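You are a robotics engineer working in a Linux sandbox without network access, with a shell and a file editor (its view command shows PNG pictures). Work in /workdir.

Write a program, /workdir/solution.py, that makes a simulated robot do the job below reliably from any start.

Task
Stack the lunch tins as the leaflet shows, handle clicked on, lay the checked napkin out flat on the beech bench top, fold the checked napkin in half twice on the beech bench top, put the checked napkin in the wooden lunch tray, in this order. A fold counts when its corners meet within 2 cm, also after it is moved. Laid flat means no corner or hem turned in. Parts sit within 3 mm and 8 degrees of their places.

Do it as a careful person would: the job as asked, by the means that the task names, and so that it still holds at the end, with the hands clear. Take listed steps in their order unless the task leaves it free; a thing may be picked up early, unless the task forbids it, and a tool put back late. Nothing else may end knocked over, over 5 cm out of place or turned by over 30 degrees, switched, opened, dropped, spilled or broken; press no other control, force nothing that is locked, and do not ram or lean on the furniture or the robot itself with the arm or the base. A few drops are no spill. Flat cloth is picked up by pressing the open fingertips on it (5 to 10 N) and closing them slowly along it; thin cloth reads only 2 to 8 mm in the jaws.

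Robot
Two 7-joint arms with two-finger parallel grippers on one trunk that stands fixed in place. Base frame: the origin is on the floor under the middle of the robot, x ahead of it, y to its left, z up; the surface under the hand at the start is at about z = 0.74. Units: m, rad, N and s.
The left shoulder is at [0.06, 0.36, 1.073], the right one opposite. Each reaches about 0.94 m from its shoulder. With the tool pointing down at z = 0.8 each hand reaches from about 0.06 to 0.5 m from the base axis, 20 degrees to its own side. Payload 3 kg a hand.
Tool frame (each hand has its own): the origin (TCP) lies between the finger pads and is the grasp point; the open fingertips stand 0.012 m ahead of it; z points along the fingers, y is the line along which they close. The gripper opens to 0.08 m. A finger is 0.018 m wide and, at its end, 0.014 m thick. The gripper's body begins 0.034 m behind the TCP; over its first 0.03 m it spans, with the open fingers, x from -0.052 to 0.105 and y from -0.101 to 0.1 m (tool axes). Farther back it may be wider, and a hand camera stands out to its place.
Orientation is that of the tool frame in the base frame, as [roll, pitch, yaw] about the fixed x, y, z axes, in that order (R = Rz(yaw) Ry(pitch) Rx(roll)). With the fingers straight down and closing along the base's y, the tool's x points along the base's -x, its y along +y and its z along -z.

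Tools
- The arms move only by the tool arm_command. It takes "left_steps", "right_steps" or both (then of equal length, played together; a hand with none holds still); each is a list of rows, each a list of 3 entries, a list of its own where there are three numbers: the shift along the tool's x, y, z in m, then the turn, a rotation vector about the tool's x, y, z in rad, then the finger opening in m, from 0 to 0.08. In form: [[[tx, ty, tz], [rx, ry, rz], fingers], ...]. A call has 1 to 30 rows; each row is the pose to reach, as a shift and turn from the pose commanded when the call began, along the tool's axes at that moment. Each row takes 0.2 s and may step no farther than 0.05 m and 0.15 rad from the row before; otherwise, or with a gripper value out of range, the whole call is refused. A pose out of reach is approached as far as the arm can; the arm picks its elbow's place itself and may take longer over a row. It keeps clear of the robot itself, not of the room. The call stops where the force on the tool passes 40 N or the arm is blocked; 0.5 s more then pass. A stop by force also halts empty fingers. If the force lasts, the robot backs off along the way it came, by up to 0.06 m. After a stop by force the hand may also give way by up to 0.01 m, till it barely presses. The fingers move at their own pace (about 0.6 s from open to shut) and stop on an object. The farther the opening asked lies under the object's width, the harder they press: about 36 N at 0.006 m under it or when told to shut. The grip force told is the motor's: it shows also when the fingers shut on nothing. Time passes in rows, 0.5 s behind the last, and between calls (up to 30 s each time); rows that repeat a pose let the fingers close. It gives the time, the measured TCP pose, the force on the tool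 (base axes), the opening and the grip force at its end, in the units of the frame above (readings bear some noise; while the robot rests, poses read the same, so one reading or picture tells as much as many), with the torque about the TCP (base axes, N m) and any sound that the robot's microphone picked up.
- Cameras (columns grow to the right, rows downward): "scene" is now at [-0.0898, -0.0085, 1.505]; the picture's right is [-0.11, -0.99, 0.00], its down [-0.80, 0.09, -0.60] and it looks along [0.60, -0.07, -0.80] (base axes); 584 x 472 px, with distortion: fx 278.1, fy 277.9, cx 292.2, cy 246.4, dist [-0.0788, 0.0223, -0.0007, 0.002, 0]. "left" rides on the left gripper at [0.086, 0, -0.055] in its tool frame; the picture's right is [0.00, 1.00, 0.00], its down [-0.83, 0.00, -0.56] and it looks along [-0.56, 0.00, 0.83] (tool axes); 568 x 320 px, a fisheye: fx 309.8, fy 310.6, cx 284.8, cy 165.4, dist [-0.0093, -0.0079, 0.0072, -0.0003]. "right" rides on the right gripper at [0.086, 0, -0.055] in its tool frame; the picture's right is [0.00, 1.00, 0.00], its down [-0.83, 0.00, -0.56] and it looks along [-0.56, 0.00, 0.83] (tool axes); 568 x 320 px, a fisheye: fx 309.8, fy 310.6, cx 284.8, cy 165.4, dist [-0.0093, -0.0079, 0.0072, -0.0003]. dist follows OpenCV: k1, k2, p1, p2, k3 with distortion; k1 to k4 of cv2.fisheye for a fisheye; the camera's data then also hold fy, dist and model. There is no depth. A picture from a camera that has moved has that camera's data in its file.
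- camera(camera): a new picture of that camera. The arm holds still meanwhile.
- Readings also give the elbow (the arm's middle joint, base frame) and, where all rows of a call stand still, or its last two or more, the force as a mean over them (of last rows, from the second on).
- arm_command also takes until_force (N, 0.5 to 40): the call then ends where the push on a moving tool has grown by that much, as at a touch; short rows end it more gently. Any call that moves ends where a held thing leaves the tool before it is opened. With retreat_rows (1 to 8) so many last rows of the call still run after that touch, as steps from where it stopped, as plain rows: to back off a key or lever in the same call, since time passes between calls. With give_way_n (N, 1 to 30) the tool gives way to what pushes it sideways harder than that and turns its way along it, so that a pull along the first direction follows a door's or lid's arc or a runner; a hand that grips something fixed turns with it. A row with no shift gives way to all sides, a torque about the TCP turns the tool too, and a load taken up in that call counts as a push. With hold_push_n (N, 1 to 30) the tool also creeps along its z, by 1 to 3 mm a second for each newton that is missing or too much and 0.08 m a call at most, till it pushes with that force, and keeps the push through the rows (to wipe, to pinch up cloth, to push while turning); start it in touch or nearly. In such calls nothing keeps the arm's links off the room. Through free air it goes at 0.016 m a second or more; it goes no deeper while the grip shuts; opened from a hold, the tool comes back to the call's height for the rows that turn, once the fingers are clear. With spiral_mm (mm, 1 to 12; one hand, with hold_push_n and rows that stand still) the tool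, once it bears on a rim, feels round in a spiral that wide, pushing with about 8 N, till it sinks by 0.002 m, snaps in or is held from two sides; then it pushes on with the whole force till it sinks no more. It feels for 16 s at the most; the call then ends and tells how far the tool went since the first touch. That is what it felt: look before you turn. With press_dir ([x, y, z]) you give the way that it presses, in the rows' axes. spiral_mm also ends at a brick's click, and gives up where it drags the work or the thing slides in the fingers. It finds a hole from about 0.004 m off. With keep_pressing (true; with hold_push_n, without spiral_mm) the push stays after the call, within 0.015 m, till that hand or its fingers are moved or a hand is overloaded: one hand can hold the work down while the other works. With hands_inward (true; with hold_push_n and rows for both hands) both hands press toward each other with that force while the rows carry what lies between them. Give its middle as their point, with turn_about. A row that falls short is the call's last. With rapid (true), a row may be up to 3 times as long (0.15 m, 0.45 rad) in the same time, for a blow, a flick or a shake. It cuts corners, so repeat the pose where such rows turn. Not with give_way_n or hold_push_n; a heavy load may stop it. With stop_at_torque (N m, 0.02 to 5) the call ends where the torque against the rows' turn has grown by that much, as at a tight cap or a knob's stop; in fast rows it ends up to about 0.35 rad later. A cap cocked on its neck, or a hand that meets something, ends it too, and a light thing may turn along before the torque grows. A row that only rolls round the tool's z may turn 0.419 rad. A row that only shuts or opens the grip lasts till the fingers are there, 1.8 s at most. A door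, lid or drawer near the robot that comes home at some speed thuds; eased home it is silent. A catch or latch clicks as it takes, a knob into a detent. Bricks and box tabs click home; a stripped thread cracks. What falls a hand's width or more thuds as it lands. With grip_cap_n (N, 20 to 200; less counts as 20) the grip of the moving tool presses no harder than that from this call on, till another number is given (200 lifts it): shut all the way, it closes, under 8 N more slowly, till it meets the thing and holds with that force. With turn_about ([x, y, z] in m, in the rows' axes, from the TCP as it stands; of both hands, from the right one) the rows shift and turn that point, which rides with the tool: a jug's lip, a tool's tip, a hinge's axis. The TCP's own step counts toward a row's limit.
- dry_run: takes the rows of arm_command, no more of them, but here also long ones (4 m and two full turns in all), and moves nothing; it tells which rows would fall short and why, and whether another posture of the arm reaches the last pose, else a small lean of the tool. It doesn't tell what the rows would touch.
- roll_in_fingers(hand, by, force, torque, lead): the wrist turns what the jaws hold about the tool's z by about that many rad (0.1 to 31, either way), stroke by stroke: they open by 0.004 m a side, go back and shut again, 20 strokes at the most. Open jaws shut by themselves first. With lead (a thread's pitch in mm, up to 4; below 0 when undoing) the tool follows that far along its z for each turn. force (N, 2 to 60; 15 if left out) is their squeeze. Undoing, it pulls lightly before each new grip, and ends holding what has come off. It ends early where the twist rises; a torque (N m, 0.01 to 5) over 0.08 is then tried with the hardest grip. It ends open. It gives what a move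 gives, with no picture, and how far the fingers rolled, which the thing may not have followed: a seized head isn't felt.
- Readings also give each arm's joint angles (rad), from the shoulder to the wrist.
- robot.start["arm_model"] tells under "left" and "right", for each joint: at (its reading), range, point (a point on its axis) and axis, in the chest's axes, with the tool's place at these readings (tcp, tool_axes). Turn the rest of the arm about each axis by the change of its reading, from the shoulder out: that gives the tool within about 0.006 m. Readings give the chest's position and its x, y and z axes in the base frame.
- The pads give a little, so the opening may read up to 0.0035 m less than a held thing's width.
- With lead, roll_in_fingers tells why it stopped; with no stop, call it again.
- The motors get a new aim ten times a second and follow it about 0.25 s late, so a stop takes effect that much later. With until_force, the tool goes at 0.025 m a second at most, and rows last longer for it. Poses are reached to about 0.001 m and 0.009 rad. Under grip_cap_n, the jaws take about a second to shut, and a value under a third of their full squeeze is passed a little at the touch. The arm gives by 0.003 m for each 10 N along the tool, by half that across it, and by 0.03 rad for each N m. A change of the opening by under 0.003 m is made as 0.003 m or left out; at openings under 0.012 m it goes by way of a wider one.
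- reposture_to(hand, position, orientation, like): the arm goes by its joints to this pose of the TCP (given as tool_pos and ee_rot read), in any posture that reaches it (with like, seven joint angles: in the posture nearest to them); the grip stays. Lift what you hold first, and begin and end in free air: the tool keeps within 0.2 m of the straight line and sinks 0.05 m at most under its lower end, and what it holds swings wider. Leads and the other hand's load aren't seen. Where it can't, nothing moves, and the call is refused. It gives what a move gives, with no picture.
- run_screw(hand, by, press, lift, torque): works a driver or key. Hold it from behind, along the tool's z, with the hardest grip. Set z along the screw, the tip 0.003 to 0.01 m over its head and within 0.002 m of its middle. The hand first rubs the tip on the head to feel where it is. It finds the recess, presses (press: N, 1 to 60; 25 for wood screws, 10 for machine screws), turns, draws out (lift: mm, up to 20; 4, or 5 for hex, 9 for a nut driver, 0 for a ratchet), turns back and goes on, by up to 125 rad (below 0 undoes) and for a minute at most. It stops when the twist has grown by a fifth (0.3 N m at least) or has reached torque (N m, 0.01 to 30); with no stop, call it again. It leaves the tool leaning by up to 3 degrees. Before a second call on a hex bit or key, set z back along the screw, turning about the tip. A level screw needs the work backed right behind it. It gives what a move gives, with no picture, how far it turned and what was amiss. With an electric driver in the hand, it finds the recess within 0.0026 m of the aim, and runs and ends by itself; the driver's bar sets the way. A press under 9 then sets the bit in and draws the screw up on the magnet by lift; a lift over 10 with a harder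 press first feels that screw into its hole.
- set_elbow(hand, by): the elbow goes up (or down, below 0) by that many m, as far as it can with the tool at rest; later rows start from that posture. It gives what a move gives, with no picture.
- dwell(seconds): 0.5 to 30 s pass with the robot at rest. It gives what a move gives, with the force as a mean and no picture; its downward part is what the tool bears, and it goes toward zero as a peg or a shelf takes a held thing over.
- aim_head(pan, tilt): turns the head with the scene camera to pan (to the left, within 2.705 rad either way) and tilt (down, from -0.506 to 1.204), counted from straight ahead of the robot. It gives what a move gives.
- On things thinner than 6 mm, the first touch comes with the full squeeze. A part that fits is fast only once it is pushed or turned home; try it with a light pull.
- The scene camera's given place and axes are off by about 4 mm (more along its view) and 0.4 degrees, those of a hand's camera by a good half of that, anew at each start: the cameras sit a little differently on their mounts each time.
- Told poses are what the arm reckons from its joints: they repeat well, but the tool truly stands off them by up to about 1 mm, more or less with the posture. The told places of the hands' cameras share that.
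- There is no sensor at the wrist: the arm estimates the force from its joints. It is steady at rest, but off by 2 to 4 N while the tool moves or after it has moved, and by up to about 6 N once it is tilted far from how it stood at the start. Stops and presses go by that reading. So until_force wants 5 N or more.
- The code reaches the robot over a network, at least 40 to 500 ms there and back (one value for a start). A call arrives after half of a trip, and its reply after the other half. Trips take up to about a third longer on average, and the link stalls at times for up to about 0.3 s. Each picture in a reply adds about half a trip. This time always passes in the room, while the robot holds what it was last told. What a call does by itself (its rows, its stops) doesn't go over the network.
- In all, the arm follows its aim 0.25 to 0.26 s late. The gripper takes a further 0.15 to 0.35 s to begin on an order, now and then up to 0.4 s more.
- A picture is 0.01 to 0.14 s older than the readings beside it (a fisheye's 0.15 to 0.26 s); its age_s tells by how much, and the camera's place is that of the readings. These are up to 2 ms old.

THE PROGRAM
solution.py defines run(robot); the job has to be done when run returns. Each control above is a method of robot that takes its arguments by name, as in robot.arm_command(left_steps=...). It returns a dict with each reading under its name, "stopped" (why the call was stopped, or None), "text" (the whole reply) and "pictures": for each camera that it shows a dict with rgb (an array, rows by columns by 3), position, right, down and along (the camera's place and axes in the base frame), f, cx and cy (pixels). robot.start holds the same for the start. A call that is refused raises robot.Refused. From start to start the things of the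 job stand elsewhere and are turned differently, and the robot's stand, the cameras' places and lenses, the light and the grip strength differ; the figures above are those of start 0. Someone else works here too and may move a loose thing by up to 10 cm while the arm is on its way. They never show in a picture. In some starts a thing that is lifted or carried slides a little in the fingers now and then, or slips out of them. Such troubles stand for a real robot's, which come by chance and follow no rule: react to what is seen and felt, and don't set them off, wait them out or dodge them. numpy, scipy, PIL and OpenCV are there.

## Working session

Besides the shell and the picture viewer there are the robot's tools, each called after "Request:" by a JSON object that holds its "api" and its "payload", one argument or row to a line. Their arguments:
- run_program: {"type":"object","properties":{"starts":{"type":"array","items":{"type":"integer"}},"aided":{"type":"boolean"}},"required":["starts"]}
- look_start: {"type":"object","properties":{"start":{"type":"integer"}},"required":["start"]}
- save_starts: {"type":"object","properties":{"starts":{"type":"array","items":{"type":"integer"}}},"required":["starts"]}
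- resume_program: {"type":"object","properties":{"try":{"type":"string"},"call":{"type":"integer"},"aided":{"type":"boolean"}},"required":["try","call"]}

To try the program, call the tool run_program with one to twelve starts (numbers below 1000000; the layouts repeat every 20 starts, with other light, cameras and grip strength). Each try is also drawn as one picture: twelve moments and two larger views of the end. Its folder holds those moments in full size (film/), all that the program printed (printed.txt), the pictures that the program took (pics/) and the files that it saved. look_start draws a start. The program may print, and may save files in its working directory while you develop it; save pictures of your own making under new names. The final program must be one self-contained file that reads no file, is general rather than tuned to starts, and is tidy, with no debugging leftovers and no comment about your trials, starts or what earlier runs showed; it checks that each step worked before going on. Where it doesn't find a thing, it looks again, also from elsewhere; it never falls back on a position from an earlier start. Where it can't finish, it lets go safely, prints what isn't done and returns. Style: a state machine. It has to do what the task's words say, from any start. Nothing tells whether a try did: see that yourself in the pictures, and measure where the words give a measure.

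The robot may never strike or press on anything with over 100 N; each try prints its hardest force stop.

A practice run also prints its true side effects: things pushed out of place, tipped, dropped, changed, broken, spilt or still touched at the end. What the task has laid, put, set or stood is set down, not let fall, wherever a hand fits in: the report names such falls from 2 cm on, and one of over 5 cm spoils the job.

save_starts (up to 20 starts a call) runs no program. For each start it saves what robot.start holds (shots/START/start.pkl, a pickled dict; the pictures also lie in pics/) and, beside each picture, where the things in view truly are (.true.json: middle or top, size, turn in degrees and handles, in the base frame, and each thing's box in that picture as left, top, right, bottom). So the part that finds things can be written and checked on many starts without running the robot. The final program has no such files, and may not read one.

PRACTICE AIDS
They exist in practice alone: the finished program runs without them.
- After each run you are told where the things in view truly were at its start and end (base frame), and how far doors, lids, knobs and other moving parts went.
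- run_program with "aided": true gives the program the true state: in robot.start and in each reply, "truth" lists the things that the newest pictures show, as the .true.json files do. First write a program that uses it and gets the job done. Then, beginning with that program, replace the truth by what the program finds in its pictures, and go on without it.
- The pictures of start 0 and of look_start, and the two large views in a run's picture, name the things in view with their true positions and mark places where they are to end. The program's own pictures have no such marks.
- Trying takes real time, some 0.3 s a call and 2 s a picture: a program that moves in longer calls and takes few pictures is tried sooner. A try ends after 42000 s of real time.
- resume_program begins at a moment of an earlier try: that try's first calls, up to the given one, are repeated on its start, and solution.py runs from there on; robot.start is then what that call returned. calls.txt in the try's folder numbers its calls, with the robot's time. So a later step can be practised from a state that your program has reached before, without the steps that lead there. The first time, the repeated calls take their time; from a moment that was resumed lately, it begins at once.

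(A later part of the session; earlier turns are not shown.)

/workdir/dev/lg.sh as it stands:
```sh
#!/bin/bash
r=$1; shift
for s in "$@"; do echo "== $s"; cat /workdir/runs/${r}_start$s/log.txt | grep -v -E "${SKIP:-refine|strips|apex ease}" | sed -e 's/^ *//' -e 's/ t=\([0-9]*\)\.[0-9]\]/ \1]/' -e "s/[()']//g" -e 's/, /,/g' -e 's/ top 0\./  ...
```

```bash
cd /workdir; cp solution.py dev/sol_060.py; cp dev/p7_napkin.py dev/old_p7_v13.py; sed -n 1,30p dev/p7_napkin.py; echo ......; sed -n 470,680p dev/p7_napkin.py; echo ...... OLD; sed -n 538,590p dev/old_p7_v12b.py; cat dev/p9_job.py
```

```text
# ---------------------------------------------------------------- handling the napkin

ONE_LAYER = 0.0012
TWO_LAYERS = 0.00235
WAD = 0.0034
CLOSE_PITCH = 0.2
CLOSE_SPAN = 0.143
HALF = NAPKIN / 2
GATHER = 0.033
PACKET_GATHER = 0.022
PACKET_ROLL = 0.0022
RIDGE_OPENING = 0.045
RIDGE_SPAN = NAPKIN - 0.056
HUMP_DRAG = 0.04
HUMP_OPENING = 0.07
STRUT = 0.008


@dataclass(frozen=True)
class Lay:
    """A way to lay down cloth that hangs from both hands; side tells which way across their line they draw it."""
    middle: np.ndarray
    angle: float
    side: int
    span: float
    length: float
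    pitch: float = 0.0
    extra: float = 0.11
......

    # ------------------------------------------------------------ folding

    def on_border(self, cloth, grips):
        """The grips moved, after a close look, onto the nearest border between the checks, and what the hands see."""
        along = unit(grips["left"].point - grips["right"].point)[:2]
        way = across(along)
        self.arms.travel({hand: grip.shifted(*SIDE[hand] * along * 0.01, 0.1) for hand, grip in grips.items()}, self.room)
        spots = {hand: grip.point[:2] - SIDE[hand] * along * 0.025 for hand, grip in grips.items()}
        border = nearest_angle(0, np.angle(sum(np.exp(1j * cloth.phase(spot, way)) for spot in spots.values())))
        close = {hand: self.glance(hand, grips[hand].point[:2], 0.09, 0.0008) for hand in HANDS}
        beyond = {hand: nearest_angle(close[hand].phase(spots[hand], way) - border, 0, 2 * np.pi) for hand in HANDS}
        log('  border', [(round(nearest_angle(cloth.phase(spots[h], way) - border, 0, 2 * np.pi) / np.pi * CHECK * 1000), round(beyond[h] / np.pi * CHECK * 1000)) for h in HANDS])
        return {hand: grips[hand].shifted(*-way * CHECK * beyond[hand] / np.pi) for hand in HANDS}, close

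    def fold_once(self, cloth):
        """Pinch a ridge along the middle, lift it so that the halves hang together, and lay them down."""
        def ridge(quad):
            depths = np.array([0.03, NAPKIN - 0.03]) / NAPKIN
            a, b = (cloth.halfway(*(quad[:2] + (quad[:1:-1] - quad[:2]) * depth)) for depth in depths)
            a, b = (crossing((a, unit(b - a)), fit_line(hem)) for hem in (quad[:2], quad[2:]))
            return pair((a + b) / 2, nearest_angle(bearing(b - a), np.pi / 2), dist(a, b) - 0.05, BENCH_Z + FINGERTIP, RIDGE_OPENING)

        ridges = sorted((ridge(np.roll(cloth.quad(), k, 0)) for k in (0, 1)), key=lambda grips: -np.sin(grips["right"].yaw))
        self.strip = self.strip or self.plan_strip()
        self.rounds += 1
        if not self.pinch(self.on_border(cloth, best(ridges, self.room.ease, 0)[0])[0], force=10):
            self.put_back(HANDS)
            raise Trouble("the napkin's middle was not caught")
        self.lay(self.strip)
        self.open_corner = -self.strip.way - (0, 0.3)
        return self.folded(NAPKIN, HALF, 0.002)

    def folded(self, length, width, leeway=0.0):
        """The folded napkin from above; it has to be of that size, with its checks undisturbed and no layer standing out."""
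        cloth = self.look(distance=0.22 + 0.75 * length)
        quad = cloth.quad()
        if quad is not None:
            if dist(quad[0], quad[1]) < dist(quad[1], quad[2]):
                quad = np.roll(quad, 1, 0)
            excess = side_lengths(quad) - (length, width, length, width)
            match, lack = cloth.flatness(quad, (round(length / CHECK), round(width / CHECK)))
            log('folded', np.int32(excess * 1000), cloth.area / (length * width), match, lack)
            leeway = max(leeway, min(0.0015 * (self.rounds - 1), 0.005))
            if max(abs(excess).max(), lack) < 0.0135 + leeway and match > 0.8 - 50 * leeway:
                self.quad = quad
                return cloth
        raise Trouble("the fold is not neat")

    @staticmethod
    def crosswise(hem, to_spine):
        """Grips across the once folded napkin, from a point of its open edge."""
        angle = nearest_angle(bearing(to_spine), np.pi / 2)
        return pair(hem + to_spine * (0.018 + CLOSE_SPAN / 2), angle, CLOSE_SPAN, BENCH_Z + FINGERTIP, RIDGE_OPENING, CLOSE_PITCH)

    def plan_strip(self):
        """Where to lay the once folded napkin, so that both hands can take it across its middle and drag it."""
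        def crosswise_ease(lay):
            dragged = rectangle(lay.middle + lay.way * HUMP_DRAG, lay.angle, NAPKIN - 0.04, HALF)
            return min(self.room.floor_gap(dragged), *(
                self.room.ease(self.crosswise(lay.middle + lay.way * (drag - HALF / 2), lay.way)) for drag in (0, HUMP_DRAG)))

        wishes = [Lay(self.site, np.radians(angle), side, RIDGE_SPAN, 0.155) for angle in (140, 40) for side in (1, -1)]
        return self.plan_lay(wishes, NAPKIN, 0.26, then=crosswise_ease)

    def plan_packet(self):
        """Where to lay the twice folded napkin, so that it can be taken by its last fold with the tray alongside."""
        later = replace(self.room, tray=self.berth)

        def beside_tray(lay):
            grips = self.edge_grips(*lay.corners(HALF, lay.way))[0]
            return min(self.berth.gap(rectangle(lay.middle, lay.angle, HALF, HALF)).min() - 0.005, later.ease(grips))

        wish = Lay(self.site + (-0.02, 0.08), np.pi / 2, 1, CLOSE_SPAN, 0.143, CLOSE_PITCH)
        return self.plan_lay([wish], HALF, 0.5, 0.025, beside_tray)

    def span(self):
        return dist(*(self.arms.pose[hand].point for hand in HANDS))

    def lay_packet(self, lay, leeway=0.0):
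        """Lay down the twice folded napkin that hangs by its last fold."""
        self.lay(lay)
        self.open_corner = self.open_side * heading(lay.angle) - lay.way
        self.part_hands()
        self.folded(HALF, HALF, leeway)

    def raise_hump(self, grips, hem_hand, to_spine):
        """Get both layers into the hand at the open edge, where a pinch on flat cloth would take the upper one only.

        The other hand pinches the fold and drags it away, which raises a hump in both layers; the first one presses astride it.
        """
        arms = self.arms
        spine_hand = next(hand for hand in HANDS if hand != hem_hand)
        grips = self.hover({**grips, hem_hand: grips[hem_hand].but(opening=HUMP_OPENING)})
        self.press({spine_hand: grips[spine_hand]})
        start = {**arms.pose, spine_hand: arms.pose[spine_hand].at_height(arms.measured(spine_hand).point[2] + 0.008)}
        arms.follow({hand: [pose, pose.shifted(*to_spine * HUMP_DRAG)] for hand, pose in start.items()}, speed=0.05)
        self.press({hem_hand: grips[hem_hand].shifted(*to_spine * HUMP_DRAG)}, force=10)
        log('  jaws', [round(arms.width(h) * 1000, 1) for h in HANDS], hem_hand)

    def take_strip(self, cloth):
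        """Both hands take the once folded napkin by a ridge across its middle."""
        spine, hem = sorted((self.quad[:2], self.quad[:1:-1]), key=lambda edge: -edge.mean(0) @ self.strip.way)
        to_spine = across(unit(spine[1] - spine[0]))
        to_spine *= np.sign(to_spine @ self.strip.way)
        middle = crossing((cloth.halfway(*(0.8 * spine + 0.2 * hem)), to_spine), fit_line(hem))
        grips, close = self.on_border(cloth, self.crosswise(middle, to_spine))
        hem_hand = min(HANDS, key=lambda hand: grips[hand].point[:2] @ to_spine)
        middle = grips[hem_hand].point[:2] - to_spine * 0.018
        edges = [close[hem_hand].edge_at(middle + across(to_spine) * aside, to_spine) for aside in (-0.03, 0, 0.03)]
        depth = np.mean([(edge - middle) @ to_spine for edge in edges if edge is not None] or [0.0])
        log('  hem', hem_hand, round(depth * 1000))
        self.raise_hump({hand: grip.shifted(*to_spine * depth) for hand, grip in grips.items()}, hem_hand, to_spine)
        self.open_side = SIDE[hem_hand]
        if not self.lift_off(HANDS):
            self.put_back(HANDS)
            raise Trouble("the napkin's middle was not caught")

    def fold_twice(self, cloth):
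        """The same as the first fold, across the middle of the strip."""
        self.packet = self.packet or self.plan_packet()
        self.take_strip(cloth)
        self.lay_packet(self.packet)

    def part_hands(self):
        apart = unit(self.arms.pose["left"].point - self.arms.pose["right"].point)[:2] * 0.04
        raised = {hand: self.arms.pose[hand].shifted(z=0.1) for hand in HANDS}
        self.arms.follow({hand: [pose, pose.shifted(*SIDE[hand] * apart, 0.02)] for hand, pose in raised.items()}, leeway=0.2)

    # ------------------------------------------------------------ into the tray

    @staticmethod
    def tray_lay(tray):
        """A lay that draws the napkin's lower end in over the rim."""
        return Lay(tray.centre + heading(tray.yaw) * 0.004, tray.yaw + np.pi / 2, 1, CLOSE_SPAN, 0.165, CLOSE_PITCH, 0.075,
                   floor=TRAY_FLOOR + 0.002)

    def plan_berth(self):
        """The place farthest to the right where both hands reach into the tray."""
        def margin(tray):
            gap = self.room.floor_gap(tray.rim(), tray=False) + 0.012
            return gap - 0.02 if gap < 0 else min(gap, self.ease(self.tray_lay(tray)))

        places = product(np.arange(-0.41, -0.2, 0.015), np.arange(0.405, 0.57, 0.015), (0.0, 0.2, 0.35))
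        return best((Square(vec(x, y), yaw, TRAY_HALF) for y, x, yaw in places), margin, 0.01)[0]

    def put_in_tray(self):
        self.last_seen = self.quad.mean(0)
        for deeper in (0.0, 0.006, 0.011, 0.011):
            self.folded(HALF, HALF, 0.006)
            if self.take_edge(*edge_toward(self.quad, self.packet.way), TWO_LAYERS, deeper):
                return self.lay_packet(self.tray_lay(self.room.tray), 0.003)
            self.part_hands()
        raise Trouble("the folded napkin was not caught")

    def check_in_tray(self):
        self.last_seen = self.room.tray.centre
        self.folded(HALF, HALF, 0.01)
        if self.room.tray.gap(self.quad).max() > 0:
            raise Trouble("the napkin is not inside the tray")
...... OLD
        self.open_corner = self.open_side * heading(lay.angle) - lay.way
        self.part_hands()
        self.folded(HALF, HALF, leeway)

    def raise_hump(self, grips, hem_hand, to_spine):
        """Get both layers into the hand at the open edge, where a pinch alone would take the upper one only.

        That hand pushes up a small hump and hovers astride it. The other one pinches the fold and drags it away,
        which makes the hump grow in both layers till the jaws can shut on it.
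        """
        arms = self.arms
        grips = self.hover(grips)
        arms.follow({hand: [grip.shifted(z=0.011), grip] for hand, grip in grips.items()}, ease=3)
        arms.play({hand: [grip] * 5 + [grip.but(opening=0.036)] * 8 if hand == hem_hand else [grip] * 8 + [grip.but(opening=0.0)] * 5
                   for hand, grip in grips.items()}, hold_push_n=8, grip_cap_n=25)
        z = arms.measured(hem_hand).point[2]
        raised = {hand: arms.pose[hand].at_height(z + (0.004 if hand == hem_hand else 0.01)) for hand in HANDS}
        astride = {**raised, hem_hand: raised[hem_hand].but(opening=0.05)}
        arms.follow({hand: [raised[hand]] * 2 + [astride[hand]] * 2 + [astride[hand].shifted(*to_spine * HUMP_DRAG)]
                     for hand in HANDS}, speed=0.05)
        arms.play({hem_hand: [arms.pose[hem_hand].but(opening=0.0)]})
        log('  jaws', [round(arms.width(h) * 1000, 1) for h in HANDS], hem_hand)

    def take_strip(self, cloth):
        """Both hands take the once folded napkin by a ridge across its middle."""
        spine, hem = sorted((self.quad[:2], self.quad[:1:-1]), key=lambda edge: -edge.mean(0) @ self.strip.way)
        to_spine = across(unit(spine[1] - spine[0]))
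        to_spine *= np.sign(to_spine @ self.strip.way)
        middle = crossing((cloth.halfway(*(0.8 * spine + 0.2 * hem)), to_spine), fit_line(hem))
        grips, close = self.on_border(cloth, self.crosswise(middle, to_spine))
        hem_hand = min(HANDS, key=lambda hand: grips[hand].point[:2] @ to_spine)
        middle = grips[hem_hand].point[:2] - to_spine * 0.018
        edges = [close[hem_hand].edge_at(middle + across(to_spine) * aside, to_spine) for aside in (-0.03, 0, 0.03)]
        depth = np.mean([(edge - middle) @ to_spine for edge in edges if edge is not None] or [0.0])
        log('  hem', hem_hand, round(depth * 1000))
        self.raise_hump({hand: grip.shifted(*to_spine * depth) for hand, grip in grips.items()}, hem_hand, to_spine)
        self.open_side = SIDE[hem_hand]
        if not self.lift_off(HANDS) or self.arms.width(hem_hand) > 0.008:
            self.put_back(HANDS)
            raise Trouble("the napkin's middle was not caught")

    def fold_twice(self, cloth):
        """The same as the first fold, across the middle of the strip."""
        self.packet = self.packet or self.plan_packet()
        self.take_strip(cloth)
        self.lay_packet(self.packet)

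    def part_hands(self):
        apart = unit(self.arms.pose["left"].point - self.arms.pose["right"].point)[:2] * 0.04
        raised = {hand: self.arms.pose[hand].shifted(z=0.1) for hand in HANDS}
        self.arms.follow({hand: [pose, pose.shifted(*SIDE[hand] * apart, 0.02)] for hand, pose in raised.items()}, leeway=0.2)

    # ------------------------------------------------------------ into the tray


# ---------------------------------------------------------------- the job

class Job:
    """The state machine: each state is a method that does one step, checks it, and names the next state."""

    TRIES = {"look_round": 4, "stack_tins": 24, "flatten": 80}
    PATIENCE = 450
    CLOTH_STEPS = "flatten", "fold_once", "fold_twice", "fill_tray", "check"
    TASKS = ("the tins are not stacked with the handle clicked on", "the napkin is not laid out flat",
             "the napkin is not folded twice", "the napkin is not in the tray", "the tray is not back in its place")

    def __init__(self, robot):
        self.robot, self.arms = robot, Arms(robot)
        self.room = self.tins = self.tray = self.napkin = self.cloth = None
        self.visits = {}
        self.done = 0

    def look_round(self):
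        self.robot.aim_head(pan=(0.0, -0.15, 0.15, 0.0)[self.visits["look_round"] - 1], tilt=0.9)
        step_aside(self.arms)
        self.room = find_room(self.arms.look("scene"))
        if not self.room:
            return "look_round"
        self.tins, self.tray = Tins(self.arms, self.room), Tray(self.arms, self.room)
        return "stack_tins"

    def stack_tins(self):
        self.tins.survey()
        if PARTS[self.tins.top] is not GRIP:
            self.tins.add()
            return "stack_tins"
        self.done = 1
        self.napkin = Napkin(self.arms, self.room)
        return "park_tray"

    def park_tray(self):
        self.napkin.clear_left()
        self.tray.locate()
        if self.tray.home is None or not self.tray.stands_at(self.tray.parking):
            self.tray.slide(self.tray.parking)
        return "flatten"

    def flatten(self):
        self.done = 1
        self.cloth = self.napkin.look()
        if self.napkin.lies_flat(self.cloth):
            self.done = 2
            return "fold_once"
        if self.arms.reading["t"] > self.PATIENCE:
            return "finish"
        self.napkin.lay_out(self.cloth)
        return "flatten"

    def fold_once(self):
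        self.cloth = self.napkin.fold_once(self.cloth)
        return "fold_twice"

    def fold_twice(self):
        self.napkin.fold_twice(self.cloth)
        self.done = 3
        return "fetch_tray"

    def fetch_tray(self):
        self.napkin.clear_left()
        self.tray.slide(self.napkin.berth)
        return "fill_tray"

    def fill_tray(self):
        self.napkin.put_in_tray()
        self.done = 4
        return "return_tray"

    def return_tray(self):
        self.napkin.clear_left()
        self.tray.slide(self.tray.home)
        self.tray.locate()
        return "check" if self.tray.stands_at(self.tray.home) else "return_tray"

    def check(self):
        self.napkin.check_in_tray()
        self.done = 5
        return "finish"

    def recover(self, state):
        """Free the hands after a step that did not work."""
        if state == "stack_tins" and self.tins.carrying:
            self.tins.set_down()
        if state in self.CLOTH_STEPS:
            self.napkin.let_go()

    def finish(self):
        if self.tray and self.tray.home and not self.tray.stands_at(self.tray.home):
            step_aside(self.arms)
            self.tray.slide(self.tray.home)
        step_aside(self.arms)

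    def attempt(self, action, *arguments):
        """Do something again till nothing stops it, three times at the most."""
        for _ in range(3):
            with suppress(Trouble, self.robot.Refused):
                return action(*arguments)

    def run(self):
        state = "look_round"
        while state != "finish":
            self.visits[state] = self.visits.get(state, 0) + 1
            if self.visits[state] > self.TRIES.get(state, 14):
                break
            try:
                log('##', state, self.arms.reading["t"])
                state = getattr(self, state)()
            except (Trouble, self.robot.Refused) as trouble:
                print(f"{state}: {str(trouble)[:70]}")
                log('TROUBLE', str(trouble)[:100], [l[:150] for l in self.arms.reading['text'].split('\n') if 'reach' in l])
                self.attempt(self.recover, state)
                if state in self.CLOTH_STEPS:
                    state = "park_tray"
        self.attempt(self.finish)
        print("done" if self.done == len(self.TASKS) else "not done: " + "; ".join(self.TASKS[self.done:]))


def run(robot):
    Job(robot).run()
```

```bash
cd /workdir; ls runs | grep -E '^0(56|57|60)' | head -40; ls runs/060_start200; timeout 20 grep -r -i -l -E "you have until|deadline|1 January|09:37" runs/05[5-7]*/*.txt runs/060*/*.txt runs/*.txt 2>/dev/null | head
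```

```text
056_start135
057_start140
057_start141
057_start142
057_start143
057_start144
057_start145
057_start146
057_start148
057_start150
057_start154
057_start157
057_start158
060_start200
060_start201
060_start202
060_start203
060_start204
060_start205
060_start206
060_start207
060_start208
060_start209
060_start210
060_start211
calls.txt
film
film.png
pics
printed.txt
solution.py
```

```bash
cd /workdir; grep -n -E "^(HUMP|RIDGE|CLOSE|STRUT|TWO_L|ONE_L|WAD|PACKET|GATHER)" runs/057_start140/solution.py; sed -n '/def raise_hump/,/def fold_twice/p' runs/057_start140/solution.py; cat dev/f2.sh; for r in 054 057; do for d in runs/${r}_start*; do echo "== $d"; grep -E "jaws|folded|TRUE|true|TROUBLE" $d/log.txt | cut -c1-130 | grep -A3 -E "jaws \[.*(left|right)" | head -14; done; done
```

```text
1249:ONE_LAYER = 0.0012
1250:TWO_LAYERS = 0.00235
1251:CLOSE_PITCH = 0.2
1252:CLOSE_SPAN = 0.143
1254:GATHER = 0.033
1255:PACKET_GATHER = 0.022
1256:PACKET_ROLL = 0.0022
1257:RIDGE_OPENING = 0.045
1258:RIDGE_SPAN = NAPKIN - 0.056
1259:HUMP_DRAG = 0.05
    def raise_hump(self, grips, hem_hand, to_spine):
        """Get both layers into the hand at the open edge, where a pinch alone would take the upper one only.

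        That hand pushes up a small hump and hovers astride it. The other one pinches the fold and drags it away,
        which makes the hump grow in both layers till the jaws can shut on it.
        """
        arms = self.arms
        grips = self.hover(grips)
        arms.follow({hand: [grip.shifted(z=0.011), grip] for hand, grip in grips.items()}, ease=3)
        arms.play({hand: [grip] * 5 + [grip.but(opening=0.036)] * 8 if hand == hem_hand else [grip] * 8 + [grip.but(opening=0.0)] * 5
                   for hand, grip in grips.items()}, hold_push_n=8, grip_cap_n=25)
        z = arms.measured(hem_hand).point[2]
        raised = {hand: arms.pose[hand].at_height(z + (0.004 if hand == hem_hand else 0.01)) for hand in HANDS}
        astride = {**raised, hem_hand: raised[hem_hand].but(opening=0.05)}
        arms.follow({hand: [raised[hand]] * 2 + [astride[hand]] * 2 + [astride[hand].shifted(*to_spine * HUMP_DRAG)]
                     for hand in HANDS}, speed=0.05)
        arms.play({hem_hand: [arms.pose[hem_hand].but(opening=0.0)]})
        log('  jaws', [round(arms.width(h) * 1000, 1) for h in HANDS], hem_hand)

    def take_strip(self, cloth):
        """Both hands take the once folded napkin by a ridge across its middle."""
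        spine, hem = sorted((self.quad[:2], self.quad[:1:-1]), key=lambda edge: -edge.mean(0) @ self.strip.way)
        to_spine = across(unit(spine[1] - spine[0]))
        to_spine *= np.sign(to_spine @ self.strip.way)
        middle = crossing((cloth.halfway(*(0.8 * spine + 0.2 * hem)), to_spine), fit_line(hem))
        grips, close = self.on_border(cloth, self.crosswise(middle, to_spine))
        hem_hand = min(HANDS, key=lambda hand: grips[hand].point[:2] @ to_spine)
        middle = grips[hem_hand].point[:2] - to_spine * 0.018
        edges = [close[hem_hand].edge_at(middle + across(to_spine) * aside, to_spine) for aside in (-0.03, 0, 0.03)]
        depth = np.mean([(edge - middle) @ to_spine for edge in edges if edge is not None] or [0.0])
        log('  hem', hem_hand, round(depth * 1000))
        self.raise_hump({hand: grip.shifted(*to_spine * depth) for hand, grip in grips.items()}, hem_hand, to_spine)
        self.open_side = SIDE[hem_hand]
        if not self.lift_off(HANDS) or self.arms.width(hem_hand) > 0.008:
            self.put_back(HANDS)
            raise Trouble("the napkin's middle was not caught")

    def fold_twice(self, cloth):
#!/bin/bash
# f2.sh RUN starts: compact log from fold_once on
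r=$1; shift
for s in "$@"; do W=170 ./lg.sh $r $s | awk '/^==/{print} /## fold_once/{f=1} f' | grep -v -E "^(plan|tray|border|## (park|fetch))|locate|on_border|close_look" | sed -e 's/ open 0\.[0-9]*//' -e 's/\^[0-9]* //' ; done
== runs/054_start110
  jaws [4.1, 2.9] left
   [84 t=177.3] folded open 0.26 top 0.752 [[655,51,1],[647,56,0],[654,52,2],[653,52,1]] S9
folded [8, 5, 6, 5] 1.0811
   [94 t=196.3] folded open 0.26 top 0.752 [[655,51,1],[647,56,0],[654,52,2],[653,52,1]] S9
== runs/054_start116
  jaws [3.6, 2.5] left
   [100 t=229.1] folded open 0.26 top 0.768 [[544,23,8],[539,20,0],[543,14,0],[536,14,0]] S14
folded [4, 4, 4, 8] 1.0674
   [110 t=251.0] folded open 0.26 top 0.768 [[544,23,8],[539,20,0],[543,14,0],[536,14,0]] S14
== runs/054_start117
  jaws [3.1, 3.1] left
   [124 t=256.6] folded open 0.28 top 0.763 [[500,52,0],[526,28,0],[554,20,5],[507,49,0]] S62
folded [15, 8, 9, 16] 1.1557
TROUBLE the fold is not neat []
== runs/054_start118
  jaws [13.0, 1.9] left
   [84 t=182.9] folded open 0.36 top 0.783 [[648,-13,0],[762,-257,12],[714,-78,14],[621,-14,0]] P27,93
folded [94, 14, 92, 13] 1.4356
TROUBLE the fold is not neat []
== runs/054_start123
== runs/054_start125
  jaws [3.2, 2.0] left
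   [83 t=183.2] folded open 0.26 top 0.756 [[553,-12,5],[554,-14,4],[558,-18,2],[552,-17,0]] S8
folded [4, 0, 4, 7] 1.0507
   [93 t=205.4] folded open 0.26 top 0.756 [[553,-12,5],[554,-14,4],[558,-18,2],[552,-17,0]] S8
== runs/054_start126
  jaws [4.0, 2.9] left
   [83 t=180.0] folded open 0.26 top 0.753 [[633,116,0],[626,119,0],[628,117,12],[630,119,0]] S13
folded [2, 1, 3, 0] 1.0338
   [93 t=200.1] folded open 0.26 top 0.753 [[633,116,0],[626,119,0],[628,117,12],[630,119,0]] S13
== runs/054_start128
  jaws [3.2, 3.6] left
   [101 t=227.7] folded open 0.28 top 0.759 [[474,16,0],[506,13,13],[531,14,0],[479,13,0]] S57
folded [7, 5, 9, 20] 1.127
   [113 t=250.3] folded open 0.28 top 0.759 [[474,16,0],[506,13,13],[531,14,0],[479,13,0]] S57
== runs/054_start133
  jaws [3.8, 3.0] left
   [178 t=355.6] folded open 0.26 top 0.755 [[640,-31,8],[636,-28,0],[643,-31,0],[644,-31,5]] S9
folded [6, 5, 7, 7] 1.0849
   [188 t=374.4] folded open 0.26 top 0.755 [[640,-31,8],[636,-28,0],[643,-31,0],[644,-31,5]] S9
== runs/054_start135
  jaws [3.7, 3.7] left
   [83 t=160.0] folded open 0.27 top 0.755 [[630,125,14],[628,122,11],[632,121,0],[627,122,0]] S14
folded [4, 4, 4, 5] 1.0664
   [93 t=179.0] folded open 0.27 top 0.755 [[630,125,14],[628,122,11],[632,121,0],[627,122,0]] S14
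== runs/054_start2
  jaws [3.8, 2.7] left
   [84 t=194.8] folded open 0.26 top 0.758 [[603,27,3],[604,26,2],[595,22,2],[588,25,0]] S16
folded [3, 2, 5, 6] 1.0558
   [94 t=216.8] folded open 0.26 top 0.758 [[603,27,3],[604,26,2],[595,22,2],[588,25,0]] S16
== runs/054_start9
  jaws [3.7, 1.9] left
   [100 t=208.8] folded open 0.26 top 0.761 [[525,26,0],[524,25,6],[528,29,6],[530,24,0]] S8
folded [2, 1, 3, 4] 1.0355
   [110 t=231.4] folded open 0.26 top 0.761 [[525,26,0],[524,25,6],[528,29,6],[530,24,0]] S8
== runs/057_start140
  jaws [3.5, 2.9] left
   [145 t=316.4] folded open 0.26 top 0.757 [[549,47,4],[555,44,5],[553,42,0],[547,45,0]] S9
folded [-1, -2, 2, 3] 1.0148 0.9859 0.0042
   [155 t=339.5] folded open 0.26 top 0.757 [[549,47,4],[555,44,5],[553,42,0],[547,45,0]] S9
== runs/057_start141
== runs/057_start142
== runs/057_start143
  jaws [3.0, 1.9] left
   [225 t=455.5] folded open 0.27 top 0.769 [[605,48,1],[621,27,12],[624,35,0],[599,46,0]] S31
folded [21, 4, 7, 3] 1.1064 0.294 0.0164
TROUBLE the fold is not neat []
== runs/057_start144
== runs/057_start145
  jaws [2.0, 2.0] left
   [145 t=323.0] folded open 0.34 top 0.787 [[624,-7,0],[607,-276,0],[636,-91,0],[626,-21,0]] P14,70
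folded [114, -25, 83, 26] 1.4197 0.0266 0.0601
TROUBLE the fold is not neat []
== runs/057_start146
  jaws [3.4, 2.8] left
   [195 t=362.5] folded open 0.27 top 0.771 [[613,118,13],[612,115,0],[618,86,0],[602,90,0]] S34
folded [0, 0, 10, 5] 1.0613 0.5595 0.0129
TROUBLE the fold is not neat []
--
  jaws [2.8, 1.8] left
   [272 t=527.0] folded open 0.30 top 0.770 [[595,126,0],[618,105,8],[678,68,0],[593,121,4]] S101
folded [-1, 19, 24, 35] 1.202 -0.1035 0.0467
TROUBLE the fold is not neat []
== runs/057_start148
== runs/057_start150
  jaws [2.2, 3.0] left
   [146 t=313.2] folded open 0.28 top 0.768 [[645,38,0],[675,-33,14],[670,-22,0],[645,32,0]] S78
folded [8, 6, 6, 25] 1.1417 -0.0369 0.0186
TROUBLE the fold is not neat []
== runs/057_start154
  jaws [3.5, 2.8] left
   [175 t=320.6] folded open 0.25 top 0.762 [[577,64,15],[575,61,12],[578,67,1],[569,67,1]] S16
folded [2, 1, 0, -5] 1.0052 0.93 0.004
   [185 t=339.8] folded open 0.25 top 0.762 [[577,64,15],[575,61,12],[578,67,1],[569,67,1]] S16
== runs/057_start157
  jaws [4.0, 2.9] left
   [165 t=328.8] folded open 0.26 top 0.754 [[586,-12,3],[587,-15,3],[588,-15,0],[583,-13,0]] S5
folded [3, 0, 3, 5] 1.0477 0.9751 0.004
   [175 t=348.5] folded open 0.26 top 0.754 [[586,-12,3],[587,-15,3],[588,-15,0],[583,-13,0]] S5
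== runs/057_start158
  jaws [3.4, 2.8] left
   [150 t=336.7] folded open 0.27 top 0.757 [[642,-10,6],[642,-13,5],[636,-16,0],[628,-13,0]] S15
folded [4, 3, 5, 3] 1.0581 0.9795 0.005
   [160 t=360.9] folded open 0.27 top 0.757 [[642,-10,6],[642,-13,5],[636,-16,0],[628,-13,0]] S15
```

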